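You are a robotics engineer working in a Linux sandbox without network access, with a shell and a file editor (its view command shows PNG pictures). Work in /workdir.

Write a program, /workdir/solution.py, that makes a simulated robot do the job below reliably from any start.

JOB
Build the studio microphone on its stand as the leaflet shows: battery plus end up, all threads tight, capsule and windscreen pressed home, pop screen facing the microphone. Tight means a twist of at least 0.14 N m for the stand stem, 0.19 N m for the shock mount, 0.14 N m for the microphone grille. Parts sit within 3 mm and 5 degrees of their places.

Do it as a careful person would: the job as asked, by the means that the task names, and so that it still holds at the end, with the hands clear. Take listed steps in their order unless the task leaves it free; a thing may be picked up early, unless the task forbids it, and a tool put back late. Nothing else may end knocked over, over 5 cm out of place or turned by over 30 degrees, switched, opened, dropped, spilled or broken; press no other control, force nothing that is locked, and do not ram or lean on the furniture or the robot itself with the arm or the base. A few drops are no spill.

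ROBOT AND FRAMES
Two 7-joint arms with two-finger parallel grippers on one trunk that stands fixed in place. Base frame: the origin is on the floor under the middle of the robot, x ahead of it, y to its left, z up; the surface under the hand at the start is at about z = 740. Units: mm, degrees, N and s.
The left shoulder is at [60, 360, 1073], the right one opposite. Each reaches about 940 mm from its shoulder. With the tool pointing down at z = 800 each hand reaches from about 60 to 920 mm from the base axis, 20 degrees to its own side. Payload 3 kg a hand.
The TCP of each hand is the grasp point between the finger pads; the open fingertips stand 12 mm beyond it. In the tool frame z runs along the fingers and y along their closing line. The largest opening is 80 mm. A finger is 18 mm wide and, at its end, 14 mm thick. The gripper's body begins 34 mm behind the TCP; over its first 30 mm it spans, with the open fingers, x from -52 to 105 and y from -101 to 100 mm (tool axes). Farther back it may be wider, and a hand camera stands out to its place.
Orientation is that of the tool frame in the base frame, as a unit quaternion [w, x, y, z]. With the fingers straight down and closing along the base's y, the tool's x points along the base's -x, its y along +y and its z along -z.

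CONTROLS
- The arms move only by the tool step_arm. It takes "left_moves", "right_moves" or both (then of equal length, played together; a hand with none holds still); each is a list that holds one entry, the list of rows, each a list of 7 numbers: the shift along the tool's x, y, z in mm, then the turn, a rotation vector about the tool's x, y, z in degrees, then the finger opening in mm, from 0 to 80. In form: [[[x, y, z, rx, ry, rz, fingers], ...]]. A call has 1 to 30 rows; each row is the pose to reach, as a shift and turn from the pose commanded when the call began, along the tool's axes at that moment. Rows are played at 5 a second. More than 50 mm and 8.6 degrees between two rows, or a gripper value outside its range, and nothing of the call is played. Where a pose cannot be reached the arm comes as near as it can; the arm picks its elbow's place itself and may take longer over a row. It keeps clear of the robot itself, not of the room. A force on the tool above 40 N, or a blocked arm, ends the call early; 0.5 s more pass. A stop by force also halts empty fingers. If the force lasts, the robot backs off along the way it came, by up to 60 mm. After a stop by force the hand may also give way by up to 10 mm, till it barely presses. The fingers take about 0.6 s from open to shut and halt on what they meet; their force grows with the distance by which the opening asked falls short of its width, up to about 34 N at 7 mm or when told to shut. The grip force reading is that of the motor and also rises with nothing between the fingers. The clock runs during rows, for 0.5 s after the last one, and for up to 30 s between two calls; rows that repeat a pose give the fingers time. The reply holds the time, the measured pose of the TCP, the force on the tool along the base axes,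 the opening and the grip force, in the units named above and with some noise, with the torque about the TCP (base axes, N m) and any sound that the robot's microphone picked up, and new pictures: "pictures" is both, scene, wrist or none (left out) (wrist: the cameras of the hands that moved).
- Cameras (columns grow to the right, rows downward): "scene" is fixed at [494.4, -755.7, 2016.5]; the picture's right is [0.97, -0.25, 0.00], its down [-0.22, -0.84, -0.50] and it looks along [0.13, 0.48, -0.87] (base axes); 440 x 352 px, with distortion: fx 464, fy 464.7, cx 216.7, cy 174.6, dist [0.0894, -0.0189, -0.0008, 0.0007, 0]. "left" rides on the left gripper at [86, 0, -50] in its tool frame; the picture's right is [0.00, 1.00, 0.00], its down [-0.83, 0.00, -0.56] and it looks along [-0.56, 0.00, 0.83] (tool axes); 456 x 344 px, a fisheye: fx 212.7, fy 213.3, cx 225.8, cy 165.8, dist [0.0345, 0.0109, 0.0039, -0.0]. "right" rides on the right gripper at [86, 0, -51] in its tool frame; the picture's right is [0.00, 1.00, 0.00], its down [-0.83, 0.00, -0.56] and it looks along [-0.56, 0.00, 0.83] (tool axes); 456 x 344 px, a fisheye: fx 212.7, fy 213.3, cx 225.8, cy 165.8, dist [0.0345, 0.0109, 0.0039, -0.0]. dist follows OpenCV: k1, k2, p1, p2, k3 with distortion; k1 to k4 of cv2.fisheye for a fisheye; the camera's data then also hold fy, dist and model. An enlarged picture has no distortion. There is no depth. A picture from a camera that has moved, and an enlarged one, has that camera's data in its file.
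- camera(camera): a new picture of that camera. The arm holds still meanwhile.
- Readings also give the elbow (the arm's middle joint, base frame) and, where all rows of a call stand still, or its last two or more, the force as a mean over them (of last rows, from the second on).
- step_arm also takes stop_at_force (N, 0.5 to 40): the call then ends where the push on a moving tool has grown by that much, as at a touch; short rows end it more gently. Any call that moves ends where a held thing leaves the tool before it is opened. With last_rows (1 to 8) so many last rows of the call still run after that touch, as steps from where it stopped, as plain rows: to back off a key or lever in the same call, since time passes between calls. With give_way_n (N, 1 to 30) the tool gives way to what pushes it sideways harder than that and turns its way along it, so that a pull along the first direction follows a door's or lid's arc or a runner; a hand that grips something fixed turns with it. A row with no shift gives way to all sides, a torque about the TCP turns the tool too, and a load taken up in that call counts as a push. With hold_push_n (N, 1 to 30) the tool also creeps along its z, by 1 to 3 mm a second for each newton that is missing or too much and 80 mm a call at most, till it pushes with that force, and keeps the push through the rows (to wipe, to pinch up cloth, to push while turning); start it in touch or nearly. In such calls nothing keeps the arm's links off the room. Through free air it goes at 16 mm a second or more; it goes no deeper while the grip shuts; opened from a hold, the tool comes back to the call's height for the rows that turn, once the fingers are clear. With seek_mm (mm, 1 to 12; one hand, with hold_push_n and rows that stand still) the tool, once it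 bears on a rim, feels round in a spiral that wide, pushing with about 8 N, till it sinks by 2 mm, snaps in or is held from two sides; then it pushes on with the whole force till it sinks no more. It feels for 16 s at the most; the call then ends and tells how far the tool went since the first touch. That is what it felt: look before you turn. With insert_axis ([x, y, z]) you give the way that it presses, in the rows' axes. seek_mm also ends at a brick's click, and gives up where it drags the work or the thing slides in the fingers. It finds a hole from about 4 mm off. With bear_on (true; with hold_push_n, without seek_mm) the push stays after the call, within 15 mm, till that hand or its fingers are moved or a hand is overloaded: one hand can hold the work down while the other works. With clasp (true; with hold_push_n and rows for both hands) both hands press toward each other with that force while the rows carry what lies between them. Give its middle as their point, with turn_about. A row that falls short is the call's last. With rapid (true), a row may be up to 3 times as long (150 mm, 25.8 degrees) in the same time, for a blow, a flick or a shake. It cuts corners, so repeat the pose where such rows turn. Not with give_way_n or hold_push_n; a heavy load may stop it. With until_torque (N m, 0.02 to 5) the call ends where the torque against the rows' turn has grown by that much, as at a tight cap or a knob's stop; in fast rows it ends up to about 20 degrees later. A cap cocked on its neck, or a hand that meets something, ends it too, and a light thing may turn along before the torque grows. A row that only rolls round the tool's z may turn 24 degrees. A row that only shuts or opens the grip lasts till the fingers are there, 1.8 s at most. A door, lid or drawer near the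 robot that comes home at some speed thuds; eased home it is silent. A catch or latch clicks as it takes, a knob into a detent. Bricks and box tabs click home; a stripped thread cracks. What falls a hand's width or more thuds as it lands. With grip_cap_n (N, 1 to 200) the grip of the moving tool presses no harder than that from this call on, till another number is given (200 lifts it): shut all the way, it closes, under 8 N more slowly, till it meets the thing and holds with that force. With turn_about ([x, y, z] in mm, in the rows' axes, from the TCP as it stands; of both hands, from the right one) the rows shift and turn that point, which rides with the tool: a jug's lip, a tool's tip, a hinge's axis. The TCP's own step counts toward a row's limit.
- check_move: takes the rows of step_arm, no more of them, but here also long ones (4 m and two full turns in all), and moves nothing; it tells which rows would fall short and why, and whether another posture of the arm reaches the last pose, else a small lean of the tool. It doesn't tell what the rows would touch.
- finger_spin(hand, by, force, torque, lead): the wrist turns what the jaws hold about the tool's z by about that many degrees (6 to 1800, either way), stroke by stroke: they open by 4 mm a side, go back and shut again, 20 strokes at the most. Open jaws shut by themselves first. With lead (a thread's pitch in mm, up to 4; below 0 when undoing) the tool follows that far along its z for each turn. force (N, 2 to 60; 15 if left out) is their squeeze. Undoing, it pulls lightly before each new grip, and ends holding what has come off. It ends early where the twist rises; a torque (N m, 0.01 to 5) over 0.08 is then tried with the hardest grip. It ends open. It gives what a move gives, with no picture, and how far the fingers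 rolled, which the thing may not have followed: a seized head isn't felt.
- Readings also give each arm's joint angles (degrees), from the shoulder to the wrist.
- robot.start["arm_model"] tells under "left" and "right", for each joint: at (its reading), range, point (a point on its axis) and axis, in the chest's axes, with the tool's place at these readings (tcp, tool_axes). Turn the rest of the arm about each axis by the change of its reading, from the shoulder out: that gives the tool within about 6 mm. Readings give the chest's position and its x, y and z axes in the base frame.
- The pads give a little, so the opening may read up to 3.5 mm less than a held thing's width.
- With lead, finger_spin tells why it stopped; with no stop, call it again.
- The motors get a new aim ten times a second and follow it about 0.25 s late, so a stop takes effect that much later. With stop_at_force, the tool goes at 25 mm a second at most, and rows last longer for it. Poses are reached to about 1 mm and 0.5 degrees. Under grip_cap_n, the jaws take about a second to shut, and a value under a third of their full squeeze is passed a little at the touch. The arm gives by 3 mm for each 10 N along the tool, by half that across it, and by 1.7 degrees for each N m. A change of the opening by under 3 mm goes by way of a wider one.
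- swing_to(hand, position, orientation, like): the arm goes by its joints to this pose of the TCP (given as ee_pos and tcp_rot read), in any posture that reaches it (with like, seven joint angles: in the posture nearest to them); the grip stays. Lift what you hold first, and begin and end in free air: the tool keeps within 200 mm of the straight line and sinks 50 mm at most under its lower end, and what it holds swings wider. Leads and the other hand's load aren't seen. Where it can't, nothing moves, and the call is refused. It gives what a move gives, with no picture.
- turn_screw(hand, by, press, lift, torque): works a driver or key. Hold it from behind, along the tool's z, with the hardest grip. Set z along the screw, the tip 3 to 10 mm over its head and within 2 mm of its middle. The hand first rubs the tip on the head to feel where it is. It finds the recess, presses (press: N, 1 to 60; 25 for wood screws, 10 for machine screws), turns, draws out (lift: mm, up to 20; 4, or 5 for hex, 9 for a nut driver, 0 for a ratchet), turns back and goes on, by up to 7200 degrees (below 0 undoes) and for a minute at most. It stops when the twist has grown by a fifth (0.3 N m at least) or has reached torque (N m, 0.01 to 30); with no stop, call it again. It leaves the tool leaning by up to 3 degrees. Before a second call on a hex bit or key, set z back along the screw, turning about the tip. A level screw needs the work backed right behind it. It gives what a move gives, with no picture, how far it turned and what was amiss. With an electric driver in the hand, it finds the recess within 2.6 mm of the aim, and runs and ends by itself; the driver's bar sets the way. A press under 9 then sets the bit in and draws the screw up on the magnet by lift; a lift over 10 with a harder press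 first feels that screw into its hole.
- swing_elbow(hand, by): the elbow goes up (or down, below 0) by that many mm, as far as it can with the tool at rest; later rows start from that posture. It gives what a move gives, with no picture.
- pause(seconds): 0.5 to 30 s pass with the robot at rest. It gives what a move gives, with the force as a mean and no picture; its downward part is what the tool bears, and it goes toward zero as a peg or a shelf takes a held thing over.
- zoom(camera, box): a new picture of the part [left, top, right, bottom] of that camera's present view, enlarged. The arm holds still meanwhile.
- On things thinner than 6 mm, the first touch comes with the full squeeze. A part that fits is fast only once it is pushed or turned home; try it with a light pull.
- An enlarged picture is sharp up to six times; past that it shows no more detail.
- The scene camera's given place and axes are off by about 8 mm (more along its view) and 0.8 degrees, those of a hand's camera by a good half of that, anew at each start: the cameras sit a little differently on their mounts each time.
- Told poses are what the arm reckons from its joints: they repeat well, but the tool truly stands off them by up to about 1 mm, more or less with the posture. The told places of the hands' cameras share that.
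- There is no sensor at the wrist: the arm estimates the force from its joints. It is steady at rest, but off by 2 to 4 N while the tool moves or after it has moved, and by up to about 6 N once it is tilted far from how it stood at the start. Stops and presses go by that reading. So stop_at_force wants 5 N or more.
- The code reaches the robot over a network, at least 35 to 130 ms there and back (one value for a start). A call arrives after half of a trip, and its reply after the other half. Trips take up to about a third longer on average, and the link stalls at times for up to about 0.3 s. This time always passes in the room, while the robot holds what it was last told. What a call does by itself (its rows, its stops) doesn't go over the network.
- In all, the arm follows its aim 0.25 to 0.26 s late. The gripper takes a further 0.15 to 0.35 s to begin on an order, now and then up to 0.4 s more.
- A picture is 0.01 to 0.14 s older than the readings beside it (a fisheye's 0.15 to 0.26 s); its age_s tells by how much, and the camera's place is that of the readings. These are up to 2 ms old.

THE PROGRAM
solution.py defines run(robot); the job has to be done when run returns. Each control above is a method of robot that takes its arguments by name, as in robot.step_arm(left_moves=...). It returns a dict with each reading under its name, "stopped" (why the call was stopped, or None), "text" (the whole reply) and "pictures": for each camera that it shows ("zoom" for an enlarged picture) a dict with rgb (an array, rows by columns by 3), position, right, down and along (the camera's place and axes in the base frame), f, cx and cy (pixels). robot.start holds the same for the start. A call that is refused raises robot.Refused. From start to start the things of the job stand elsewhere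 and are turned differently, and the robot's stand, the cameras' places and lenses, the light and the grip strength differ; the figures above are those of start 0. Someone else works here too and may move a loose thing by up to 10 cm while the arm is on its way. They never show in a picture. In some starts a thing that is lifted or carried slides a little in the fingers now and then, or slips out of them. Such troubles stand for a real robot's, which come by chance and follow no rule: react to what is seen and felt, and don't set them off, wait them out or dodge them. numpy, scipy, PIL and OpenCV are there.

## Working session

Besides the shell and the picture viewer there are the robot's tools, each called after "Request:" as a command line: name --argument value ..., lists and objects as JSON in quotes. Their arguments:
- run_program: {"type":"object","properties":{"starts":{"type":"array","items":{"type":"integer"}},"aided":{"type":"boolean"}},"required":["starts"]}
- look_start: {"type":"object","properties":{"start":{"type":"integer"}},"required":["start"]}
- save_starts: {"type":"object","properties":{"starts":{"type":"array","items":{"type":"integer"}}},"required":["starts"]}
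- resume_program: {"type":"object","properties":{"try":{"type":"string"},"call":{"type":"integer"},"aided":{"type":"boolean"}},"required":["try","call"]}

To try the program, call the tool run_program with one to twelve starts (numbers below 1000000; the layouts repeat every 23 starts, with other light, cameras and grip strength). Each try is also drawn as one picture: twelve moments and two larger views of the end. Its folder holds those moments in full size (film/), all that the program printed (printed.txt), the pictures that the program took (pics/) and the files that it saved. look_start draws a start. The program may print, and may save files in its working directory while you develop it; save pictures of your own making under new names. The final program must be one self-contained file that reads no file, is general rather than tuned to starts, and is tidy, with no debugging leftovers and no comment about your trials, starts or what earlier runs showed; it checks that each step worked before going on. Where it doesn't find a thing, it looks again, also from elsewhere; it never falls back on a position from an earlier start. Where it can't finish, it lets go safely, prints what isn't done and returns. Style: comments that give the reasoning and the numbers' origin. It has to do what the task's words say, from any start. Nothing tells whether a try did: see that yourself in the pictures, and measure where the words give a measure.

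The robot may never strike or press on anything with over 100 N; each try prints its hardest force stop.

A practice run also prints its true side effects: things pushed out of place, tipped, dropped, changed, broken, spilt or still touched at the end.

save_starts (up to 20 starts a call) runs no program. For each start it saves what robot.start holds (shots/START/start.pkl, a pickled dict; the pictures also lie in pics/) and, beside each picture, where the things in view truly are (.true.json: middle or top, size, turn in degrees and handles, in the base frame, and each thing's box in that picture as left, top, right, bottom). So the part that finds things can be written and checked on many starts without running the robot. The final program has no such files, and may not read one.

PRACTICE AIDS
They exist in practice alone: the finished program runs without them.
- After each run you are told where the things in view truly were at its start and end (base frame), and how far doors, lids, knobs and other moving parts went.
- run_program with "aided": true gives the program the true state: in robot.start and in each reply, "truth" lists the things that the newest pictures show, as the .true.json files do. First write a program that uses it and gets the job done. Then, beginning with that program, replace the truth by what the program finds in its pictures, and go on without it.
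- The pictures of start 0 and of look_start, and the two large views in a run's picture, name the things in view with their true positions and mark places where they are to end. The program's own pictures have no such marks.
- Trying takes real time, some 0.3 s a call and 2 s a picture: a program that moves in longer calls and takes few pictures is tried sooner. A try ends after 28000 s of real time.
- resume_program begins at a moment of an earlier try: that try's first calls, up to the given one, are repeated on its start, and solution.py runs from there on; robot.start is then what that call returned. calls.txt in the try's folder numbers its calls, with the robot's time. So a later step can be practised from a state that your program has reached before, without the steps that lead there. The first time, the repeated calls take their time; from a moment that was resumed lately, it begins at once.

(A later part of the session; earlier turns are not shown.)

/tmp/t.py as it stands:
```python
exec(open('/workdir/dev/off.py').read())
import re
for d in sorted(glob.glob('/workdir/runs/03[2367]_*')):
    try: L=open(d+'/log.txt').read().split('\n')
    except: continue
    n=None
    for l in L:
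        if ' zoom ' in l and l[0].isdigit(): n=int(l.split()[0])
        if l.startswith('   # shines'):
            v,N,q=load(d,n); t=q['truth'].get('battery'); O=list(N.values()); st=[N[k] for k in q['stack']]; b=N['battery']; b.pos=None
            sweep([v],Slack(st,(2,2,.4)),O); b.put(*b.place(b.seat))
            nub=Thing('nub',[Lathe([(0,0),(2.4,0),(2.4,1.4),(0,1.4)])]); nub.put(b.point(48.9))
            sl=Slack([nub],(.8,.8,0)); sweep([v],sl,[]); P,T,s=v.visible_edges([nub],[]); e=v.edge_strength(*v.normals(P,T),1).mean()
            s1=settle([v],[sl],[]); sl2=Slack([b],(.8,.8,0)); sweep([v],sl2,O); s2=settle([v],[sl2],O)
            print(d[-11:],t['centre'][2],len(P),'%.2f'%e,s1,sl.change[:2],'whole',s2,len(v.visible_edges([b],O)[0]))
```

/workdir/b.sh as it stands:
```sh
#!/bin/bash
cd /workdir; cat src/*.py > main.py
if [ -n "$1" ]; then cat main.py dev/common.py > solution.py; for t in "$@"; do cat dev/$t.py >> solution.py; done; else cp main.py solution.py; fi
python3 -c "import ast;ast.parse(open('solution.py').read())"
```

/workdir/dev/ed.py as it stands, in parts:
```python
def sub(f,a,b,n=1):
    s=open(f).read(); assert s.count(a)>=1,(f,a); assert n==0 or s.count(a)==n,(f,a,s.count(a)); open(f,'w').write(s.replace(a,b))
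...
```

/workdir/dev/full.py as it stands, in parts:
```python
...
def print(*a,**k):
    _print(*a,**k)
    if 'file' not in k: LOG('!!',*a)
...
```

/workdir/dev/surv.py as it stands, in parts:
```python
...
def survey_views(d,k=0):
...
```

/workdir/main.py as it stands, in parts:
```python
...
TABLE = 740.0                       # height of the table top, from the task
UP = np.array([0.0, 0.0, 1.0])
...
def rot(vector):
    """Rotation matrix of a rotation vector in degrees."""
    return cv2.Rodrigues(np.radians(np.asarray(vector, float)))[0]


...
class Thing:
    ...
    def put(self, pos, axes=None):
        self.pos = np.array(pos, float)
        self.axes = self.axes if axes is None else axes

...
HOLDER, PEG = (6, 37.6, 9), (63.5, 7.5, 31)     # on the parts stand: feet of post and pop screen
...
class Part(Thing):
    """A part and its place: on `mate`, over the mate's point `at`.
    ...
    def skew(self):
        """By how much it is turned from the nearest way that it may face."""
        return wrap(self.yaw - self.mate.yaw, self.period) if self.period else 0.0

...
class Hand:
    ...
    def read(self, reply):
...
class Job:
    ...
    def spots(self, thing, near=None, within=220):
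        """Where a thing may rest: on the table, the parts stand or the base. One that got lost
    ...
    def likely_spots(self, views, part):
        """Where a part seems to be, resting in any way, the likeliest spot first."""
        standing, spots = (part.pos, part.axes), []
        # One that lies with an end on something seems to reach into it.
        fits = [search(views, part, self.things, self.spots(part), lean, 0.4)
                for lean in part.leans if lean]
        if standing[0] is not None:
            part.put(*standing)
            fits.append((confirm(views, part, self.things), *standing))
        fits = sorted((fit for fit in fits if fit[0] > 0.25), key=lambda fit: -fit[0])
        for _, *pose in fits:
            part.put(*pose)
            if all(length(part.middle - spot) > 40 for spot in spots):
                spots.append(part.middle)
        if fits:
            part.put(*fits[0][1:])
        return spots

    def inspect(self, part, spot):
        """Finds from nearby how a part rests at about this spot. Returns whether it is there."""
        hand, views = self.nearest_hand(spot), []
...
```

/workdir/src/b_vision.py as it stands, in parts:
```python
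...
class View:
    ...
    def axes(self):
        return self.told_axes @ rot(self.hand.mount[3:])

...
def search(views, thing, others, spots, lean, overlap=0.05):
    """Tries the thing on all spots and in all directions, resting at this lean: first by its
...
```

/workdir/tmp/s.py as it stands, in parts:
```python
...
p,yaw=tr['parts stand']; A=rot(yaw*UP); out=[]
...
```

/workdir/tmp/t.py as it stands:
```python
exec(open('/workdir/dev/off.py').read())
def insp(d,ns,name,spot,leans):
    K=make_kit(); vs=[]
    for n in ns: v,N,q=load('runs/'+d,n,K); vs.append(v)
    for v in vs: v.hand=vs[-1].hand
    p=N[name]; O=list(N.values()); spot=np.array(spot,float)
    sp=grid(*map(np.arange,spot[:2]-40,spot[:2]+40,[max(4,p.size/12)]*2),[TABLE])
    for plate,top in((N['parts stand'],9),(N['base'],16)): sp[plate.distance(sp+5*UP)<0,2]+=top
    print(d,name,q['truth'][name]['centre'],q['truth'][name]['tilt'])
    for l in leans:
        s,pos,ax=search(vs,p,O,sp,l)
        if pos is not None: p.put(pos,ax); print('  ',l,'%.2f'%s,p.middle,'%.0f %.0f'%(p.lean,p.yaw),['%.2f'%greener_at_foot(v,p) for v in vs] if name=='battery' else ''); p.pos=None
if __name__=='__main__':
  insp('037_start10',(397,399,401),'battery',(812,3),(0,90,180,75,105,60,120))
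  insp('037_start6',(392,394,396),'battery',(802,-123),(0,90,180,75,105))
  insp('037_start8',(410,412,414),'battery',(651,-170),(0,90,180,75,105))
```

```bash
cd /workdir; sed -n 290,570p src/e_job.py; cat dev/full.py dev/common.py dev/s.py dev/ed.py tmp/t7.py dev/surv.py
```

```text
            self.pick(part, plan)
            self.set_down(plan.hand, plan.place.pose, rest)
        return bool(detour)

    # ---- fitting

    def look_at_stack(self, hands, focus, radius):
        """A picture from each hand. The stack's place is then known as the first hand reckons,
        and the other view is shifted to agree."""
        views = [hand.zoom(focus, radius) for hand in hands]
        sweep(views[:1], Slack(self.stack, (2, 2, 0.4)), self.things)
        for view in views[1:]:
            register(view, self.stack, self.things)
        return views

    def align(self, hand, part, gap):
        """Measures the held part against its mate, and brings it `gap` over the mouth."""
        focus = (part.place(part.mouth)[0] + part.point(min(part.height, 40))) / 2
        views = self.look_at_stack((hand, hand.other), focus, max(45, part.radius + 25))
        frame = rot(hand.pose[3] * UP)
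        # A part that slides in the fingers goes down, and may swing about the closing line.
        slid = Slack([part], (2, 0, 7), (0, 3, 0), frame, hand.pos)
        sweep(views, slid, self.things)
        if np.abs(slid.change).max() < 2.5:
            slid.undo()
            sweep(views, Slack([part], (0.8, 0.8, 0.6), axes=frame), self.things)
        held = Slack([part], (1, 0.5, 1), (0.4, 2 if slid.change.any() else 0.5, 0), frame, hand.pos)
        mate = Slack([part.mate], (0.7, 0.7, 0.5), (0, 0, 0.5 if part.mate.period else 0))
        supports = settle(views, [held, mate], self.things, [0, 1], reaches=(1.5, 1, 0.6, 0.4, 0.3))
        if supports.min() < THERE:
            hand.read(hand.reply)
            raise Setback(f"the {part.name} or its place is not where it should be")
        hand.hold(part)
        pose = hand.pose_of(hand.pos, rot((part.yaw - part.skew) * UP) @ hand.held_axes.T)
        pose[:3] = part.place(part.mouth + gap)[0] - attitude(*pose[3:]) @ hand.held_at
        hand.go(pose, step=6)

    def fit(self, part, plan):
        """Carries the part to its mate, pushes it on and lets it go."""
        hand, release = plan.hand, part.stop + plan.place.lift
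        self.pick(part, plan)
        self.approach(hand, backed(plan.place.pose, 0, part.mouth + HOVER - release))
        self.under_way = part
        self.travel(hand.other, self.planner.watch_pose(hand.other, part.place(part.mouth)[0]))
        self.align(hand, part, 4)
        for _ in range(4):
            self.align(hand, part, 1.5)
            # The arm gives by 3 mm for 10 N, so going 5 mm past the stop builds up the push.
            depth, hand.snapped = part.level - release + (0 if plan.place.lift else 5), False
            hand.move(backed(hand.pose, 0, -depth), step=2, rest=1, stop_at_force=12)
            if part.level < release + 3 and part.snaps and not hand.snapped:
                hand.move(backed(hand.pose, 0, -8), step=2, rest=1, stop_at_force=20)
            if part.level < release + 2.5:
                return self.let_go(hand)
            hand.go(backed(hand.pose, 0, part.mouth + 4 - part.level), step=5, within=3)
        raise Setback(f"the {part.name} doesn't go on")

    def find_on_mate(self, hands, part):
        """Measures how far down on its mate the part is; its pos is None if it isn't there."""
        part.put(*part.place(part.stop))
        views = self.look_at_stack(hands, part.middle, part.size + 25)
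        # The battery ends 9 mm down its bore. From the side it shows only if it sticks out.
        sinks = part.name == "battery"
        lowest = part.mouth + 7 - part.height if sinks else part.seat
        fits = [(0.6 if sinks else SEEN, None, np.eye(3))]
        for height in np.arange(lowest, part.mouth + 3, 5):
            part.put(*part.place(height))
            slack = Slack([part], (0.4, 0.4, 1.2), (0, 0, 4 if part.period else 0))
            sweep(views, slack, self.things)
            support, = settle(views, [slack], self.things)
            fits.append((support, part.pos, part.axes))
        _, part.pos, part.axes = max(fits, key=lambda fit: fit[0])
        if sinks and part.pos is None and self.in_bore(part):
            part.put(*part.place(part.seat))

    def watch(self, part):
        """Looks from both sides whether the part is on its mate."""
        for hand in sorted(self.hands, key=lambda hand: abs(hand.pos[1] - self.base.pos[1])):
            self.travel(hand, self.planner.watch_pose(hand, part.place(part.mouth)[0]))
        self.find_on_mate(self.hands, part)

    def in_bore(self, battery):
        """Looks straight down the body's bore for two signs of the battery's plus end: the
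        outline of its nub, and a cap nearly as bright as the neck's rim. An empty bore has
        under 0.4 of either."""
        nub = Thing("nub", [Lathe([(0, 0), (2.4, 0), (2.4, 1.4), (0, 1.4)])])
        cap = battery.seat + battery.height - nub.height
        hand, ring = self.nearest_hand(battery.mate.pos), level(np.arange(0, 360, 10))
        self.park(hand.other)
        self.travel(hand, self.planner.peering_pose(hand, battery.place(cap)[0]))
        view, = self.look_at_stack([hand], battery.place(cap)[0], 35)
        nub.put(*battery.place(cap))
        slack = Slack([nub], (0.8, 0.8, 0))
        sweep([view], slack, [])
        outline, = settle([view], [slack], [])
        inside, rim = (sample(view.tints, view.pixels(battery.place(height)[0] + r * ring))[:, 0]
                       for height, r in ((cap, 5), (battery.mouth, 10)))
        return outline + np.exp(np.mean(inside - rim)) > 0.95

    def add(self, part):
        """One of the leaflet's steps."""
        if part is self.under_way or part.pos is None:
            # An earlier try may have left it on the stand, or dropped it there.
            elsewhere = part.pos, part.axes
            self.watch(part)
            if part.pos is None:
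                part.pos, part.axes = elsewhere
        for _ in range(3):
            if part.pos is None:
                raise Setback(f"the {part.name} is not to be seen")
            if part.is_on():
                return self.screw(part) if part.thread else None
            plan = self.plan_for(part)
            self.fit(part, plan)
            self.find_on_mate((plan.hand, plan.hand.other), part)
        raise Setback(f"the {part.name} doesn't stay in its place")

    def plan_for(self, part):
        """The plan that puts the part in its place. Where it rests awkwardly, it is first moved
        to a better spot or turned over, or else what is in the way is moved."""
        for moves in range(5):
            plan = self.planner.direct(part)
            if not (plan and moves) and self.make_handy(part, plan.cost - 70 if plan else np.inf):
                continue
            if plan:
                return plan
            other = self.planner.in_the_way(part)
            if not other or not self.make_handy(other, np.inf):
                break
        raise Setback(f"no hand can take the {part.name} where it is")

    # ---- threads

    def take_from_the_side(self, hand, pose, part, squeeze):
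        was = part.pos
        self.park(hand.other)
        hand.fingers(part.grips[0].width + 20)
        self.travel(hand, backed(pose, 80))
        views = self.look_at_stack([hand], pose[:3] - 20 * UP, 60)
        if settle(views, [Slack(self.stack, (1, 1, 0.3))], self.things)[0] < THERE:
            raise Setback("the stand is not where it was")
        hand.slide_in(pose + [*(part.pos - was), 0, 0], 60)
        hand.close(part.grips[0].width, squeeze)

    @staticmethod
    def leave_to_the_side(hand):
        hand.fingers(hand.width + 20)
        hand.go(backed(hand.pose, 80), step=15)

    def square_up(self, cube):
        """The cube sits loose, and rattles round by a few degrees while the body is worked on."""
        self.watch(cube)
        if cube.pos is None:
            raise Setback("the name cube is not to be seen")
        if abs(cube.skew) > 3:
            hand, pose = self.planner.from_the_side(self.hands, cube, 18, (0, 90), (75, 80, 85))
            self.take_from_the_side(hand, pose, cube, 15)
            turned = cube.pos + rot(-cube.skew * UP) @ (hand.pos - cube.pos)
            hand.move(np.array([*turned, hand.pose[3] - cube.skew, hand.pose[4]]), rest=2)
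            self.leave_to_the_side(hand)
            self.watch(cube)
            if cube.pos is None or not cube.is_on():
                raise Setback("the name cube is not square")

    def screw(self, part):
        """Turns the part down its thread and tightens it."""
        hand, spins = self.nearest_hand(part.pos), part.mate.name == "body"
        if spins:
            # The body would turn in its cup. It is held between the name cube and the ring.
            hold = self.planner.from_the_side([hand.other], part.mate, 79.5, range(10, 150, 5), [90])
            self.take_from_the_side(*hold, part.mate, part.mate.squeeze)
        else:
            self.park(hand.other)
        first, last = self.planner.stroke(hand, part)
        hand.fingers(part.grips[0].width + 12)
        self.travel(hand, np.array([*part.point(part.thread.height + 36), (first + last) / 2, 0]), 8)
        self.find_on_mate([hand], part)
        if part.pos is None or not part.is_on():
            raise Setback(f"the {part.name} is not on its thread")
        hand.slide_in(np.array([*part.point(part.thread.height), (first + last) / 2, 0]), 30)
        self.run_down(hand, part, first, last)
        hand.go(backed(hand.pose, APPROACH), step=15, within=10)
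        if not spins:
            # The loose base may have turned along by a few degrees.
            self.find_base([hand.zoom(self.base.point(15), 100)])
        self.find_on_mate([hand], part)
        if part.pos is None or abs(part.level - part.seat) > 2.5:
            raise Setback(f"the {part.name} is stiff, but not down on its seat")
        if spins:
            self.park(hand)
            self.leave_to_the_side(hand.other)

    def run_down(self, hand, part, first, last):
        """Turns in strokes between two yaws. A rise of the twist ends a stroke, but that may be
        the reading's noise, and the stop takes the hand back a little: `tighten` settles it."""
        width, (_, pitch, _, squeeze) = part.grips[0].width, part.thread
        turned, idle, firm = 0, [hand.twist], 1.6 * squeeze
        # Each thread takes three turns; the rest allows for slipping pads.
        while turned < 6 * 360:
            hand.roll_to(first, 24)
            idle.append(hand.twist)
            hand.close(width, squeeze)
            stiff = hand.roll_to(last, 24 if turned < 2 * 360 else 12, pitch, until_torque=0.3)
            turned += max(first - hand.pose[3], 60)
            hand.fingers(width + 12)
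            idle.append(hand.twist)
            if stiff or turned > 3 * 360:
                hand.roll_to(max((first + last) / 2, min(first, last + 60)), 24)
                idle.append(hand.twist)
                hand.close(width, firm)
                twist = self.tighten(hand, part, np.mean(idle))
                hand.fingers(width + 12)
                if twist > part.thread.twist + MARGIN:
                    return
                # Where the twist rose and then stayed, the pads were slipping.
                firm *= 1.25 if twist > 0.2 else 1
        raise Setback(f"the {part.name} doesn't tighten")

    @staticmethod
    def tighten(hand, part, idle):
        """Turns on in small steps till the twist is well over what the job asks, or is plainly
        not rising. Returns its highest mean over three readings. The pads slip before the
        loose base turns along, at 0.7 N m."""
        twists, highest = [0, 0], 0
        for count in range(30):
            hand.step([(0, 0, 0, 0, 0, 2 if twists[-1] < 0.2 else 1)])
            twists.append(hand.twist - idle)
            highest = max(highest, np.mean(twists[-3:]))
            if highest > part.thread.twist + MARGIN or (count > 8 and np.mean(twists[-5:]) < 0.12):
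                break
        return highest

    # ---- the whole

    def persist(self, step, *arguments):
        """Does a step. After a setback the hands draw back, look round and try again."""
        for tries_left in reversed(range(TRIES)):
            try:
                if self.in_doubt:
                    self.withdraw()
                    self.survey()
                    self.in_doubt = False
                return step(*arguments)
            except (Setback, self.robot.Refused) as setback:
                print("setback:", setback)
                self.in_doubt = True
                if not tries_left:
                    raise

    def take_stock(self):
        """Returns the parts that the growing stand would put out of reach."""
        missing = [part.name for part in self.parts if part.pos is None]
        if missing and self.surveys < 3:
            raise Setback("not found: " + ", ".join(missing))
        return [part for part in self.parts if part.pos is not None and not self.planner.direct(part)]

    def build(self):
        awkward = self.persist(self.take_stock)
        for part in self.parts:
            awkward = [other for other in awkward
                       if other is not part and not self.persist(self.make_handy, other, np.inf)]
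            self.persist(self.add, part)
            self.stack.append(part)
            self.restack()
            print("in place:", part.name)
        self.persist(self.square_up, self.parts[3])
        for hand in self.hands:
            self.persist(self.park, hand)


def run(robot):
    job = Job(robot)
    try:
        job.build()
    except (Setback, robot.Refused):
        with contextlib.suppress(Setback, robot.Refused):
            job.withdraw()
        print("not done:", ", ".join(part.name for part in job.parts if part not in job.stack))
import sys,os
RESUME=None
PRE=None
_n=[0]; QUIET=[0]; JOB=[None]
def draw(views,things,others,tag):
    ims=[]
    for v in views:
        im=np.ascontiguousarray((255*(v.rgb[...,::-1]/255.)**.7).astype(np.uint8))
        for t,col in zip(things,[(0,255,0),(0,0,255),(255,128,0),(0,255,255),(255,0,255)]*4):
            if t.pos is None: continue
            for u in v.pixels(v.visible_edges([t],others)[0]): cv2.circle(im,tuple(int(x) for x in np.round(u*8)),6,col,-1,cv2.LINE_AA,3)
        ims.append(cv2.resize(np.ascontiguousarray(im[::-1,::-1]),(456,456)))
    im=np.hstack(ims); cv2.putText(im,tag,(3,30),0,.5,(0,255,255))
    _n[0]+=1; cv2.imwrite('fit_%03d.jpg'%_n[0],im); return 'fit_%03d'%_n[0]
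def tr(t):
    q=Count.truth.get(t.name)
    return q and 'true %s z%s yaw %s tilt %s'%(q['centre'],q['foot_top_z'][0],q['yaw'],q['tilt'])
def state(j):
    return dict(n=j.robot.n,T=[(t.pos,t.axes) for t in j.things],H=[dict(mount=h.mount,table_tint=h.table_tint,rest_joints=h.rest_joints,grip=h.grip,pos=h.pos,axes=h.axes,pose=h.pose,width=h.width,held=h.held and h.held.name,held_at=getattr(h,'held_at',None),held_axes=getattr(h,'held_axes',None)) for h in j.hands],stack=[t.name for t in j.stack],surveys=j.surveys,area=j.planner.area,walls=[(w.at,w.half) for w in j.planner.walls])
os.makedirs('v',exist_ok=True)
_zoom=Hand.zoom
def zoom(self,point,radius):
    v=_zoom(self,point,radius); j=JOB[0]; v.n=j.robot.n
    pickle.dump(dict(state(j),side=self.side,png=cv2.imencode('.png',v.rgb)[1],pic=dict(f=v.f,cx=v.centre[0],cy=v.centre[1],position=v.told_eye,right=v.told_axes[:,0],down=v.told_axes[:,1],along=v.told_axes[:,2]),truth=dict(Count.truth)),open('v/%04d.pkl'%v.n,'wb'))
    return v
Hand.zoom=zoom
_settle=settle
def settle(views,slacks,others,*a,**k):
    s=_settle(views,slacks,others,*a,**k); who=sys._getframe(1).f_code.co_name
    if who=='confirm': who=sys._getframe(2).f_code.co_name
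    if who in('align','pick','take_from_the_side','calibrate','slide'):
        f=draw(views,[t for sl in slacks for t in sl.things],others,who)
        LOG('   #',who,f,s,*[(sl.things[0].name,sl.change) for sl in slacks],'shift',views[-1].shift)
        if who=='align':
            p=slacks[0].things[0]; LOG('   # off',p.pos-p.place(p.mouth)[0],'lean %.1f skew %.1f'%(p.lean,p.skew),'held_at',(p.pos-views[0].hand.pos)@views[0].hand.axes-views[0].hand.held_at,tr(p))
    elif who in('check_unmoved','find_on_mate','find_leaflet','in_bore'):
        t=slacks[0].things[0]; LOG('   #',who,t.name,s,t.pos,'%.1f'%t.yaw)
    return s
def hook(name,after=None):
    f=getattr(Job,name)
    def g(self,*a):
        LOG('>>',name,*[getattr(x,'name',None) or getattr(x,'side',None) or (x.hand.side+' cost %.0f pick %s place %s lift %d tcp %s op %d'%(x.cost,x.pick.pose,x.place.pose,x.place.lift,x.grasp.tcp,x.grasp.opening) if isinstance(x,Plan) else '') for x in a],'cpu %.0f'%time.process_time(),time.strftime('%H:%M:%S'))
        r=f(self,*a)
        if after: after(self,r,*a)
        return r
    setattr(Job,name,g)
def after_survey(j,r):
    for t in j.things: LOG('   #',t.name,t.pos,'yaw %.1f lean %.0f'%(t.yaw,t.lean),tr(t))
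    LOG('   # mounts',j.hands[0].mount,j.hands[1].mount)
def after_look(j,views,*a): j.last=views
def after_mate(j,r,hands,p): LOG('   # on mate',draw(j.last,[p,p.mate],j.things,'on mate'),p.pos is not None and ('level %.2f (seat %.1f stop %.1f)'%(p.level,p.seat,p.stop),p.pos-p.place(p.level)[0],'skew %.1f'%p.skew),tr(p),'base',j.base.pos,tr(j.base))
def after_shines(j,r,p): LOG('   # shines',r,tr(p))
def after_inspect(j,r,p,spot):
    LOG('   # inspect',p.name,r,'spot',spot,*(('middle',p.middle,'lean %.0f yaw %.0f'%(p.lean,p.yaw),draw(LASTV[0],[p],j.things,'inspect')) if r else ()),tr(p))
LASTV=[None]; _search=search
def search(views,thing,others,spots,lean,*a):
    t0=time.process_time(); r=_search(views,thing,others,spots,lean,*a); LASTV[0]=views
    if sys._getframe(1).f_code.co_name!='find' or JOB[0].surveys>1: LOG('   # search',thing.name,len(views),lean,'%.2f'%r[0],r[1],'%.0fs'%(time.process_time()-t0),[v.n for v in views[:1]])
    return r
hook('inspect',after_inspect); hook('in_bore',after_shines); hook('survey',after_survey); hook('look_at_stack',after_look); hook('find_on_mate',after_mate)
for n in 'pick fit set_down put_aside withdraw take_from_the_side screw square_up'.split(): hook(n)
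hook('slide',lambda j,r,h: LOG('   # slid %.1f'%r))
_tighten=Job.tighten
def tighten(hand,part,idle):
    T=[]; st=Hand.step
    def step(s,rows,**k): r=st(s,rows,**k); T.append((s.twist-idle,s.pose[3])); return r
    Hand.step=step
    try: r=_tighten(hand,part,idle)
    finally: Hand.step=st
    T=np.array(T); LOG('   # tighten',part.name,r>part.thread.twist+MARGIN,'idle %.2f'%idle,' '.join('%.2f'%t for t in T[:,0]),'| dyaw',' '.join('%.1f'%t for t in -np.diff(T[:,1]))); return r
Job.tighten=staticmethod(tighten)
_persist=Job.persist
def persist(self,step,*a):
    if step.__name__ in('add','screw') and not self.in_doubt:
        self.hands[0].call('pause',seconds=.5)
        pickle.dump(dict(state(self),start={k:v for k,v in self.robot.start.items()}),open('v/ck_%s_%s.pkl'%(step.__name__,a[0].name.split()[-1]),'wb')); LOG('>> CK',step.__name__,a[0].name,self.robot.n)
    return _persist(self,step,*a)
Job.persist=persist
_print=print
def print(*a,**k):
    _print(*a,**k)
    if 'file' not in k: LOG('!!',*a)
def restore(j,st):
    N={t.name:t for t in j.things}
    for t,(p,a) in zip(j.things,st['T']): t.pos,t.axes=p,a
    for h,d in zip(j.hands,st['H']):
        for k in('mount','table_tint','rest_joints','grip'): setattr(h,k,d[k])
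    j.stack[:]=[N[n] for n in st['stack']]; j.surveys=st['surveys']; j.in_doubt=False
    j.planner.area=st['area']; j.planner.walls=[Block(a-h,a+h) for a,h in st['walls']]
_run=run; _init=Job.__init__
def init(self,robot): _init(self,robot); JOB[0]=self
Job.__init__=init
def run(robot):
    if not RESUME: return _run(Count(robot))
    st=pickle.load(open('/workdir/runs/'+RESUME,'rb')); now=robot.start; robot=Count(robot,st['n']); robot.start=st['start']
    j=Job(robot); restore(j,st)
    for h in j.hands: h.read(now)
    if PRE: PRE(j)
    for p in j.parts:
        if p in j.stack: continue
        j.persist(j.add,p)
        j.stack.append(p); j.restack(); print('in place:',p.name)
    for h in j.hands: j.park(h)

# ---- dev helpers
import pickle, time
TRUE={'stand stem':'stem','shock mount':'shock mount','microphone body':'body','name cube':'name cube','green battery':'battery','orange channel ring':'ring','microphone capsule':'capsule','microphone grille':'grille','red windscreen':'windscreen','square post':'post','pop screen':'pop screen','microphone stand base':'base','microphone parts stand':'parts stand'}
np.set_printoptions(precision=2,suppress=True,linewidth=200)
def LOG(*a):
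    with open('log.txt','a') as o: print(*a,file=o)
class Count:
    truth={}
    def __init__(s,robot,n=0): s._r=robot; s.n=n; s.start=robot.start; s.Refused=robot.Refused; s.take(robot.start)
    def take(s,r):
        for t in r.get('truth') or []: Count.truth[TRUE.get(t['name'],t['name'])]=t
    def __getattr__(s,k):
        f=getattr(s._r,k)
        def g(**kw):
            s.n+=1; r=f(**kw); s.take(r)
            side='right' if 'right_moves' in kw or 'right' in (kw.get('hand'),kw.get('camera')) else 'left'
            ex=[l[:170] for l in r['text'].split('\n') if not l.startswith(('clock','left_','right_','chest','stops so far')) and 'joints allow' not in l]
            if k=='zoom': LOG(s.n,k,side[0])
            elif side+'_ee_pos' in r: LOG(s.n,k[:5],side[0],r['clock'],r[side+'_ee_pos'],'F',r[side+'_force'],'T',r[side+'_torque'][2],'w',r[side+'_width'],[round(j) for j in r[side+'_joint angles']],*ex)
            else: LOG(s.n,k,*ex)
            return r
        return g
"""s.py dir... : summary of dev runs"""
import sys,re
for d in sys.argv[1:]:
    L=open(d+'/log.txt').read().split('\n'); print('=====',d,len([l for l in L if l[:1].isdigit()]),'calls')
    cur=''; row={}
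    for l in L:
        m=re.match(r'>> CK add (.*) (\d+)',l)
        if m: cur=m[1]; row.setdefault(cur,['@'+m[2]])
        R=row.setdefault(cur,[])
        if l.startswith('>> fit'): m=re.search(r'(left|right) cost (\d+) pick \[(.*?)\]',l); R.append('%s%s t%d'%(m[1][0],m[2],float(m[3].split()[-1])))
        elif l.startswith('>> set_down'): R.append('SETDOWN')
        elif l.startswith('   # pick'): R.append('p'+re.search(r'\[(.*?)\]',l)[1])
        elif l.startswith('   # align'): R.append('a'+'/'.join(re.search(r'\[(.*?)\]',l)[1].split()))
        elif l.startswith('   # on mate'): m=re.search(r'level (\S+) \(seat (\S+)',l); R.append('L%+.1f'%(float(m[1])-float(m[2])) if m else 'ABSENT')
        elif l.startswith('   # shines'): R.append(l[5:])
        elif l.startswith('   # tighten'): m=re.search(r'(True|False) idle \S+ (.*) \|',l); R.append('T(%s)'%' '.join(m[2].split()[-4:]) if m[1]=='True' else 'f%d'%len(m[2].split()))
        elif l.startswith('!!') and 'in place' not in l: R.append('\n      '+l[:200]+'\n     ')
        elif l[:1].isdigit() and ('heard' in l and 'snap' not in l or 'stopped' in l and 'torque grew' not in l): R.append('<%s %s>'%(l.split()[0],l.split(']')[-1].strip()[:70]))
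    for k,R in row.items(): print(' %-11s'%k,*R)
def sub(f,a,b,n=1):
    s=open(f).read(); assert s.count(a)>=1,(f,a); assert n==0 or s.count(a)==n,(f,a,s.count(a)); open(f,'w').write(s.replace(a,b))
def between(f,a,b,new):
    s=open(f).read(); i=s.index(a); j=s.index(b,i); open(f,'w').write(s[:i]+new+s[j:])
A,B,C,D,J=['/workdir/src/%s.py'%x for x in 'a_core b_vision c_hand d_plan e_job'.split()]; F='/workdir/dev/full.py'
exec(open('/workdir/dev/surv.py').read().split("if __name__")[0])
for k in (1,2,3,4):
    j,N,near,far,truth=survey_views('038_start10',k); p=N['post']; j.stand.put([719.66,-100.5,740],rot(-25.5*UP)); N['pop screen'].put(j.stand.pos+j.stand.axes@PEG,j.stand.axes)
    p.pos=None; p.last_seen=np.array([576,10,810.]); t0=time.time()
    for lean,ov in ((90,.4),(75,.05),(105,.05)):
        s,pos,ax=search(near,p,j.things,j.spots(p),lean,ov)
        if pos is not None: p.put(pos,ax); print(k,lean,'%.2f'%s,p.middle,'%.0f %.0f'%(p.lean,p.yaw),'%.0fs'%(time.time()-t0)); p.pos=None
        else: print(k,lean,None)
"""surv.py dir [k]: replays the k-th survey's searches offline"""
exec(open('/workdir/dev/dbg.py').read())
import re,resource
def rss(): return resource.getrusage(resource.RUSAGE_SELF).ru_maxrss//1024
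def survey_views(d,k=0):
    L=open('/workdir/runs/'+d+'/log.txt').read().split('\n'); i=[i for i,l in enumerate(L) if l.startswith('>> survey')][k]
    ns=[int(l.split()[0]) for l in L[i:] if re.match(r'\d+ zoom',l)]
    e=[n for n,l in enumerate(L) if n>i and l.startswith('   # mounts')][0]
    after=[int(l.split()[0]) for l in L[e:] if re.match(r'\d+ zoom',l)]
    j,N,K=scene(d,after[0] if k==0 else ns[0]); K2=make_kit(); near,far=[],[]
    for n in ns[:8 if k else 14]:
        v,_,q=load('/workdir/runs/'+d,n,K2); v.hand=j.hands[q['side']=='right']
        (near if length(v.pixels(np.array([v.eye[0]+226,v.eye[1],740]))-np.array(v.rgb.shape[1::-1])/2)<70 else far).append(v)
    truth=pickle.load(open('/workdir/runs/%s/v/%04d.pkl'%(d,ns[7 if k else 13]),'rb'))['truth']
    return j,N,near,far,truth
if __name__=='__main__':
  for d in sys.argv[1:]:
    j,N,near,far,truth=survey_views(d); print(d,len(near),len(far),rss()); t0=time.time(); was={t:t.pos for t in j.things}
    for t in j.things: t.pos=None
    j.find(near,j.base); j.base.pos[2]=TABLE; j.find_leaflet(far); out=['leaf %.0f'%length(j.leaflet.pos-was[j.leaflet]),rss()]
    for t in [j.stand,*j.parts[-2:],*j.parts[:-2]]:
        if not j.on_holder(near,t): j.find(near,t)
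        out.append('%s %s'%(t.name[-4:],'NONE' if t.pos is None else '%.1f'%length(t.pos-was[t]) if was[t] is not None else 'new'))
    print('  ',*out,rss(),'%.0fs'%(time.time()-t0),flush=True)
```

```bash
cd /workdir; cp -r src old/src_v6; python3 - <<'E'
exec(open('dev/ed.py').read())
sub(J,'''        # One that lies with an end on something seems to reach into it.
        fits = [search(views, part, self.things, self.spots(part), lean, 0.4)
                for lean in part.leans if lean]
''','''        # A long one may lie with an end on the base or the parts stand.
        leans = [lean for lean in part.leans if lean] + [75, 105] * (part.size > 55)
        fits = [search(views, part, self.things, self.spots(part), lean, 0.2) for lean in leans]
''')
sub(J,'''        if fits:
            part.put(*fits[0][1:])
        return spots
''','''        if fits:
            part.put(*fits[0][1:])
        elif part.last_seen is not None:
            spots.append(np.array([*part.last_seen[:2], TABLE]))
        return spots
''')
open('dev/skew.py','w').write('''
_sq=Job.square_up
def square_up(self,cube):
    sk=Part.skew
    if not QUIET[0]:
        QUIET[0]=1
        Part.skew=property(lambda s: sk.fget(s)+(7 if s.name=='name cube' else 0))
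        try: _sq(self,cube)
        finally: Part.skew=sk
    return _sq(self,cube)
Job.square_up=square_up
''')
E
./b.sh full skew; cat > tmp/t7.py <<'E'
exec(open('/workdir/dev/surv.py').read().split("if __name__")[0])
for k in (1,2,3,4):
    j,N,near,far,truth=survey_views('038_start10',k); p=N['post']; j.stand.put([719.66,-100.5,740],rot(-25.5*UP)); N['pop screen'].put(j.stand.pos+j.stand.axes@PEG,j.stand.axes)
    p.pos=None; p.last_seen=np.array([576,10,810.]); t0=time.time()
    print(k,j.likely_spots(near,p),'%.0fs'%(time.time()-t0))
E
cat dev/dbg.py; python3 tmp/t7.py
```

```text
exec(open('/workdir/dev/plan_off.py').read().split("if __name__")[0])
def scene(d,n):
    j=Job(RB); K=(j.base,j.stand,j.leaflet,j.parts); v,N,q=load('/workdir/runs/'+d,n,K)
    j.stack[:]=[N[k] for k in q['stack']]; j.planner.area=q['area']; j.planner.walls=[Block(a-h,a+h) for a,h in q['walls']]
    for h,x in zip(j.hands,q['H']): h.mount,h.table_tint=x['mount'],x['table_tint']
    return j,N,KTraceback (most recent call last):
  File "/workdir/tmp/t7.py", line 5, in <module>
    print(k,j.likely_spots(near,p),'%.0fs'%(time.time()-t0))
            ~~~~~~~~~~~~~~^^^^^^^^
  File "<string>", line 1476, in likely_spots
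TypeError: can't multiply sequence by non-int of type 'numpy.bool'
```

```bash
cd /workdir; python3 - <<'E'
exec(open('dev/ed.py').read())
sub(J,'''leans = [lean for lean in part.leans if lean] + [75, 105] * (part.size > 55)''','''leans = [lean for lean in part.leans if lean] + ([75, 105] if part.size > 55 else [])''')
E
./b.sh full skew; python3 tmp/t7.py
```

```text
1 [array([633.27,  10.13, 755.41])] 15s
2 [array([677.92,  86.78, 762.72])] 16s
3 [array([674.65,  79.9 , 769.28])] 18s
4 [array([634.8 ,  10.55, 755.38])] 17s
```

```bash
cd /workdir; python3 - <<'E'
exec(open('dev/ed.py').read())
sub(J,'''        elif part.last_seen is not None:
            spots.append(np.array([*part.last_seen[:2], TABLE]))
        return spots
''','''        if part.last_seen is not None:
            spots.append(np.array([*part.last_seen[:2], TABLE]))
        return spots
''')
E
./b.sh full skew
```

```text
(no output)
```

Request:
run_program --starts '[6,8,10,11,12,14,18,19]' --aided true

```text
start 6: the program ran to its end; ended at 985 s after 536 calls; force stops 0; side effects: none; picture: runs/039_start6/film.png
truly, at the start (base frame, mm): microphone body middle [611.0, -44.0, 797.0], turned -98.0 degrees; name cube middle [624.0, 155.0, 755.0], turned 93.0 degrees; green battery middle [838.0, -94.0, 765.0], turned -31.0 degrees; orange channel ring middle [753.0, 226.0, 744.0], turned -20.0 degrees; square post middle [782.0, -238.0, 819.0], turned -59.0 degrees; pop screen middle [787.0, -304.0, 824.0], turned -59.0 degrees; stand stem middle [613.0, 252.0, 765.0], turned 109.0 degrees; shock mount middle [630.0, 365.0, 765.0], turned -168.0 degrees; microphone capsule middle [628.0, 11.0, 756.0], turned -54.0 degrees; microphone grille middle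 [736.0, 293.0, 765.0], turned -104.0 degrees; red windscreen middle [827.0, 258.0, 767.0], turned 94.0 degrees; microphone parts stand middle [747.0, -253.0, 764.0], turned -59.0 degrees
truly, at the end (base frame, mm): microphone body middle [737.0, -1.0, 875.0], turned -101.0 degrees; name cube middle [737.0, -2.0, 865.0], turned 90.0 degrees; green battery middle [737.0, -1.0, 898.0], turned 10.0 degrees; orange channel ring middle [738.0, -1.0, 920.0], turned -117.0 degrees; square post middle [739.0, -76.0, 826.0], turned 1.0 degrees; pop screen middle [739.0, -76.0, 931.0], turned -89.0 degrees; stand stem middle [738.0, -1.0, 786.0], turned 115.0 degrees; shock mount middle [738.0, -1.0, 825.0], turned 96.0 degrees; microphone capsule middle [737.0, -1.0, 941.0], turned -68.0 degrees; microphone grille middle [737.0, -1.0, 950.0], turned -139.0 degrees; red windscreen middle [737.0, -1.0, 965.0], turned 64.0 degrees; brass collar middle [680.0, -565.0, 749.0], turned -90.0 degrees
in place: stem
in place: shock mount
in place: body
in place: name cube
in place: battery
in place: ring
in place: capsule
in place: grille
in place: windscreen
in place: post
in place: pop screen

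start 8: the program ran to its end; ended at 1341 s after 669 calls; force stops 0; side effects: none; picture: runs/039_start8/film.png
truly, at the start (base frame, mm): microphone body middle [630.0, -181.0, 797.0], turned -86.0 degrees; name cube middle [634.0, 277.0, 755.0], turned 56.0 degrees; green battery middle [564.0, -418.0, 765.0], turned 126.0 degrees; orange channel ring middle [679.0, 180.0, 744.0], turned -26.0 degrees; square post middle [810.0, -314.0, 819.0], turned -80.0 degrees; pop screen middle [790.0, -376.0, 824.0], turned -80.0 degrees; stand stem middle [728.0, 308.0, 765.0], turned 35.0 degrees; shock mount middle [640.0, 371.0, 765.0], turned -86.0 degrees; microphone capsule middle [841.0, -29.0, 756.0], turned -63.0 degrees; microphone grille middle [812.0, 279.0, 765.0], turned 159.0 degrees; red windscreen middle [605.0, -42.0, 767.0], turned 68.0 degrees; microphone parts stand middle [772.0, -314.0, 764.0], turned -80.0 degrees; microphone stand base middle [740.0, -25.0, 760.0], turned -90.0 degrees; clear tube middle [780.0, -525.0, 815.0], turned -90.0 degrees; brass collar middle [680.0, -565.0, 749.0], turned -90.0 degrees
truly, at the end (base frame, mm): microphone body middle [736.0, 0.0, 875.0], turned -80.0 degrees; name cube middle [736.0, 0.0, 865.0], turned 92.0 degrees; green battery middle [735.0, 0.0, 898.0], turned -153.0 degrees; orange channel ring middle [735.0, 0.0, 920.0], turned -50.0 degrees; square post middle [739.0, -75.0, 826.0], turned 2.0 degrees; pop screen middle [739.0, -75.0, 931.0], turned -87.0 degrees; stand stem middle [735.0, 0.0, 786.0], turned 3.0 degrees; shock mount middle [735.0, 0.0, 825.0], turned 166.0 degrees; microphone capsule middle [736.0, 0.0, 941.0], turned -142.0 degrees; microphone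 grille middle [736.0, 0.0, 950.0], turned 124.0 degrees; red windscreen middle [736.0, 0.0, 965.0], turned 74.0 degrees; brass collar middle [680.0, -565.0, 749.0], turned -90.0 degrees
in place: stem
in place: shock mount
in place: body
in place: name cube
in place: battery
in place: ring
setback: the capsule is not where it was
in place: capsule
in place: grille
in place: windscreen
setback: the post is not to be seen
in place: post
in place: pop screen

start 10: the program ran to its end; ended at 934 s after 500 calls; force stops 0; side effects: none; picture: runs/039_start10/film.png
truly, at the start (base frame, mm): microphone body middle [652.0, -377.0, 797.0], turned -166.0 degrees; name cube middle [830.0, 220.0, 755.0], turned -21.0 degrees; green battery middle [868.0, -217.0, 765.0], turned -4.0 degrees; orange channel ring middle [591.0, 241.0, 744.0], turned -85.0 degrees; square post middle [740.0, -196.0, 819.0], turned -90.0 degrees; pop screen middle [710.0, -254.0, 824.0], turned -90.0 degrees; stand stem middle [768.0, 362.0, 765.0], turned -116.0 degrees; shock mount middle [672.0, 369.0, 765.0], turned -133.0 degrees; microphone capsule middle [605.0, -27.0, 756.0], turned -114.0 degrees; microphone grille middle [652.0, 271.0, 765.0], turned -18.0 degrees; red windscreen middle [609.0, 72.0, 767.0], turned -106.0 degrees; microphone stand base middle [740.0, 75.0, 760.0], turned -90.0 degrees; microphone parts stand middle [703.0, -190.0, 764.0], turned -90.0 degrees; brass collar middle [680.0, -465.0, 749.0], turned -90.0 degrees; clear tube middle [780.0, -425.0, 815.0], turned -90.0 degrees; top bush middle [680.0, -565.0, 748.0], turned -90.0 degrees
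truly, at the end (base frame, mm): microphone body middle [740.0, 100.0, 875.0], turned -54.0 degrees; name cube middle [739.0, 101.0, 865.0], turned 0.0 degrees; green battery middle [740.0, 100.0, 898.0], turned 2.0 degrees; orange channel ring middle [741.0, 100.0, 920.0], turned -113.0 degrees; square post middle [739.0, 26.0, 826.0], turned 0.0 degrees; pop screen middle [740.0, 25.0, 931.0], turned -90.0 degrees; stand stem middle [739.0, 101.0, 786.0], turned -156.0 degrees; shock mount middle [739.0, 101.0, 825.0], turned 117.0 degrees; microphone capsule middle [740.0, 100.0, 941.0], turned -102.0 degrees; microphone grille middle [740.0, 100.0, 950.0], turned -49.0 degrees; red windscreen middle [740.0, 100.0, 965.0], turned -120.0 degrees; top bush middle [680.0, -565.0, 748.0], turned -90.0 degrees; brass collar middle [680.0, -465.0, 749.0], turned -90.0 degrees
in place: stem
in place: shock mount
in place: body
in place: name cube
in place: battery
in place: ring
in place: capsule
in place: grille
in place: windscreen
in place: post
in place: pop screen

start 11: the program ran to its end; ended at 980 s after 471 calls; force stops 0; side effects: mc grille on the floor; picture: runs/039_start11/film.png
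truly, at the start (base frame, mm): microphone body middle [919.0, -126.0, 797.0], turned 50.0 degrees; name cube middle [815.0, 278.0, 755.0], turned -38.0 degrees; green battery middle [606.0, 66.0, 765.0], turned -147.0 degrees; orange channel ring middle [838.0, 433.0, 744.0], turned 177.0 degrees; square post middle [753.0, -275.0, 819.0], turned -91.0 degrees; pop screen middle [722.0, -332.0, 824.0], turned -91.0 degrees; stand stem middle [620.0, 212.0, 765.0], turned -107.0 degrees; shock mount middle [659.0, -47.0, 765.0], turned 28.0 degrees; microphone capsule middle [711.0, -119.0, 756.0], turned 61.0 degrees; microphone grille middle [897.0, 80.0, 765.0], turned 108.0 degrees; red windscreen middle [725.0, 189.0, 767.0], turned -75.0 degrees; microphone parts stand middle [716.0, -268.0, 764.0], turned -91.0 degrees; clear tube middle [830.0, -475.0, 815.0], turned -90.0 degrees; brass collar middle [730.0, -515.0, 749.0], turned -90.0 degrees; microphone stand base middle [790.0, 25.0, 760.0], turned -90.0 degrees; striped drum middle [835.0, -565.0, 799.0], turned -90.0 degrees
truly, at the end (base frame, mm): microphone body middle [790.0, 49.0, 875.0], turned 84.0 degrees; name cube middle [790.0, 50.0, 865.0], turned -1.0 degrees; green battery middle [791.0, 50.0, 898.0], turned -157.0 degrees; orange channel ring middle [791.0, 49.0, 920.0], turned 66.0 degrees; square post middle [753.0, -275.0, 819.0], turned -91.0 degrees; pop screen middle [722.0, -332.0, 824.0], turned -91.0 degrees; stand stem middle [790.0, 50.0, 786.0], turned -132.0 degrees; shock mount middle [790.0, 50.0, 825.0], turned 24.0 degrees; microphone capsule middle [790.0, 49.0, 941.0], turned 56.0 degrees; microphone grille middle [453.0, -88.0, 21.0], turned 127.0 degrees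; red windscreen middle [725.0, 189.0, 767.0], turned -75.0 degrees
in place: stem
in place: shock mount
in place: body
in place: name cube
in place: battery
in place: ring
setback: the grille is not where it was
in place: capsule
setback: the grille is not to be seen
setback: no hand can take the grille where it is
setback: no hand can take the grille where it is
setback: no hand can take the grille where it is
setback: no hand can take the grille where it is
setback: no hand can take the grille where it is
not done: grille, windscreen, post, pop screen

start 12: the program ran to its end; ended at 966 s after 505 calls; force stops 0; side effects: none; picture: runs/039_start12/film.png
truly, at the start (base frame, mm): microphone body middle [882.0, -97.0, 797.0], turned -100.0 degrees; name cube middle [645.0, 85.0, 755.0], turned 75.0 degrees; green battery middle [773.0, -103.0, 765.0], turned 170.0 degrees; orange channel ring middle [654.0, 321.0, 744.0], turned -98.0 degrees; square post middle [741.0, -232.0, 819.0], turned -80.0 degrees; pop screen middle [721.0, -294.0, 824.0], turned -80.0 degrees; stand stem middle [845.0, 278.0, 765.0], turned 101.0 degrees; shock mount middle [801.0, 203.0, 765.0], turned -12.0 degrees; microphone capsule middle [678.0, -70.0, 756.0], turned 46.0 degrees; microphone grille middle [743.0, 367.0, 765.0], turned 22.0 degrees; red windscreen middle [718.0, 168.0, 767.0], turned 1.0 degrees; microphone parts stand middle [703.0, -232.0, 764.0], turned -80.0 degrees
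truly, at the end (base frame, mm): microphone body middle [788.0, 50.0, 875.0], turned -81.0 degrees; name cube middle [787.0, 50.0, 865.0], turned 91.0 degrees; green battery middle [787.0, 51.0, 898.0], turned 174.0 degrees; orange channel ring middle [787.0, 50.0, 920.0], turned -135.0 degrees; square post middle [790.0, -25.0, 826.0], turned 1.0 degrees; pop screen middle [790.0, -24.0, 931.0], turned -89.0 degrees; stand stem middle [788.0, 50.0, 786.0], turned 42.0 degrees; shock mount middle [788.0, 50.0, 825.0], turned -36.0 degrees; microphone capsule middle [788.0, 50.0, 941.0], turned 40.0 degrees; microphone grille middle [788.0, 50.0, 950.0], turned -90.0 degrees; red windscreen middle [788.0, 50.0, 965.0], turned -23.0 degrees
in place: stem
in place: shock mount
in place: body
in place: name cube
in place: battery
in place: ring
in place: capsule
in place: grille
in place: windscreen
in place: post
in place: pop screen

start 14: the program ran to its end; ended at 1053 s after 562 calls; force stops 0; side effects: none; picture: runs/039_start14/film.png
truly, at the start (base frame, mm): microphone body middle [902.0, -33.0, 797.0], turned -56.0 degrees; name cube middle [898.0, 238.0, 755.0], turned -117.0 degrees; green battery middle [673.0, -125.0, 765.0], turned 164.0 degrees; orange channel ring middle [692.0, 309.0, 744.0], turned 75.0 degrees; square post middle [805.0, -268.0, 819.0], turned -87.0 degrees; pop screen middle [778.0, -327.0, 824.0], turned -87.0 degrees; stand stem middle [746.0, 142.0, 765.0], turned -87.0 degrees; shock mount middle [805.0, 177.0, 765.0], turned -95.0 degrees; microphone capsule middle [637.0, -186.0, 756.0], turned 26.0 degrees; microphone grille middle [814.0, 434.0, 765.0], turned 145.0 degrees; red windscreen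 middle [672.0, 162.0, 767.0], turned -138.0 degrees; microphone parts stand middle [768.0, -264.0, 764.0], turned -87.0 degrees; clear tube middle [830.0, -475.0, 815.0], turned -90.0 degrees; brass collar middle [730.0, -515.0, 749.0], turned -90.0 degrees
truly, at the end (base frame, mm): microphone body middle [791.0, 50.0, 875.0], turned -38.0 degrees; name cube middle [791.0, 50.0, 865.0], turned 179.0 degrees; green battery middle [791.0, 50.0, 898.0], turned 155.0 degrees; orange channel ring middle [790.0, 50.0, 920.0], turned 2.0 degrees; square post middle [790.0, -25.0, 826.0], turned -1.0 degrees; pop screen middle [790.0, -24.0, 931.0], turned -90.0 degrees; stand stem middle [790.0, 50.0, 786.0], turned -113.0 degrees; shock mount middle [790.0, 50.0, 825.0], turned -120.0 degrees; microphone capsule middle [790.0, 50.0, 941.0], turned 18.0 degrees; microphone grille middle [790.0, 50.0, 950.0], turned 28.0 degrees; red windscreen middle [790.0, 50.0, 965.0], turned -158.0 degrees
in place: stem
in place: shock mount
in place: body
setback: the name cube is not where it was
in place: name cube
in place: battery
in place: ring
in place: capsule
in place: grille
in place: windscreen
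in place: post
in place: pop screen

start 18: the program ran to its end; ended at 1507 s after 720 calls; force stops 0; side effects: none; picture: runs/039_start18/film.png
truly, at the start (base frame, mm): microphone body middle [839.0, -80.0, 797.0], turned -179.0 degrees; name cube middle [707.0, 121.0, 755.0], turned -173.0 degrees; green battery middle [632.0, -129.0, 765.0], turned -171.0 degrees; orange channel ring middle [682.0, 214.0, 744.0], turned -1.0 degrees; square post middle [714.0, -296.0, 819.0], turned -102.0 degrees; pop screen middle [673.0, -347.0, 824.0], turned -102.0 degrees; stand stem middle [585.0, 367.0, 765.0], turned 73.0 degrees; shock mount middle [693.0, 386.0, 765.0], turned -69.0 degrees; microphone capsule middle [838.0, -279.0, 756.0], turned 19.0 degrees; microphone grille middle [614.0, 112.0, 765.0], turned -27.0 degrees; red windscreen middle [827.0, 298.0, 767.0], turned -144.0 degrees; microphone parts stand middle [679.0, -282.0, 764.0], turned -102.0 degrees; clear tube middle [780.0, -525.0, 815.0], turned -90.0 degrees; brass collar middle [680.0, -565.0, 749.0], turned -90.0 degrees; microphone stand base middle [740.0, -25.0, 760.0], turned -90.0 degrees; striped drum middle [785.0, -615.0, 799.0], turned -90.0 degrees
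truly, at the end (base frame, mm): microphone body middle [740.0, 1.0, 875.0], turned -128.0 degrees; name cube middle [741.0, 1.0, 865.0], turned -90.0 degrees; green battery middle [740.0, 1.0, 898.0], turned -165.0 degrees; orange channel ring middle [740.0, 1.0, 920.0], turned -58.0 degrees; square post middle [740.0, -74.0, 826.0], turned 0.0 degrees; pop screen middle [740.0, -74.0, 931.0], turned -90.0 degrees; stand stem middle [740.0, 1.0, 786.0], turned 33.0 degrees; shock mount middle [740.0, 1.0, 825.0], turned -169.0 degrees; microphone capsule middle [740.0, 1.0, 941.0], turned 67.0 degrees; microphone grille middle [740.0, 1.0, 950.0], turned -48.0 degrees; red windscreen middle [740.0, 1.0, 965.0], turned -180.0 degrees; brass collar middle [680.0, -565.0, 749.0], turned -90.0 degrees
in place: stem
in place: shock mount
setback: the body has slid down in the fingers
in place: body
in place: name cube
in place: battery
in place: ring
in place: capsule
in place: grille
in place: windscreen
setback: the post is not to be seen
setback: the post slipped out of the fingers
setback: the post has slid down in the fingers
in place: post
in place: pop screen

start 19: the program ran to its end; ended at 1029 s after 554 calls; force stops 0; side effects: none; picture: runs/039_start19/film.png
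truly, at the start (base frame, mm): microphone body middle [597.0, -42.0, 797.0], turned -46.0 degrees; name cube middle [885.0, 393.0, 755.0], turned -167.0 degrees; green battery middle [591.0, 120.0, 765.0], turned 123.0 degrees; orange channel ring middle [869.0, 186.0, 744.0], turned -175.0 degrees; square post middle [781.0, -194.0, 819.0], turned -66.0 degrees; pop screen middle [777.0, -259.0, 824.0], turned -66.0 degrees; stand stem middle [617.0, -98.0, 765.0], turned 157.0 degrees; shock mount middle [740.0, 162.0, 765.0], turned 105.0 degrees; microphone capsule middle [619.0, -284.0, 756.0], turned -73.0 degrees; microphone grille middle [654.0, 196.0, 765.0], turned 168.0 degrees; red windscreen middle [579.0, 269.0, 767.0], turned 101.0 degrees; microphone parts stand middle [744.0, -203.0, 764.0], turned -66.0 degrees; clear tube middle [780.0, -475.0, 815.0], turned -90.0 degrees; brass collar middle [680.0, -515.0, 749.0], turned -90.0 degrees; microphone stand base middle [740.0, 25.0, 760.0], turned -90.0 degrees; striped drum middle [785.0, -565.0, 799.0], turned -90.0 degrees
truly, at the end (base frame, mm): microphone body middle [740.0, 50.0, 875.0], turned -51.0 degrees; name cube middle [739.0, 50.0, 865.0], turned -180.0 degrees; green battery middle [740.0, 50.0, 898.0], turned 107.0 degrees; orange channel ring middle [740.0, 50.0, 920.0], turned -70.0 degrees; square post middle [740.0, -25.0, 826.0], turned 0.0 degrees; pop screen middle [740.0, -25.0, 931.0], turned -90.0 degrees; stand stem middle [740.0, 50.0, 786.0], turned 156.0 degrees; shock mount middle [740.0, 50.0, 825.0], turned 81.0 degrees; microphone capsule middle [740.0, 50.0, 941.0], turned -80.0 degrees; microphone grille middle [740.0, 50.0, 950.0], turned 178.0 degrees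; red windscreen middle [740.0, 50.0, 965.0], turned 71.0 degrees; brass collar middle [680.0, -515.0, 749.0], turned -90.0 degrees; top bush middle [680.0, -615.0, 748.0], turned -90.0 degrees
in place: stem
in place: shock mount
in place: body
in place: name cube
in place: battery
in place: ring
in place: capsule
setback: the grille is not where it was
in place: grille
in place: windscreen
in place: post
in place: pop screen
```

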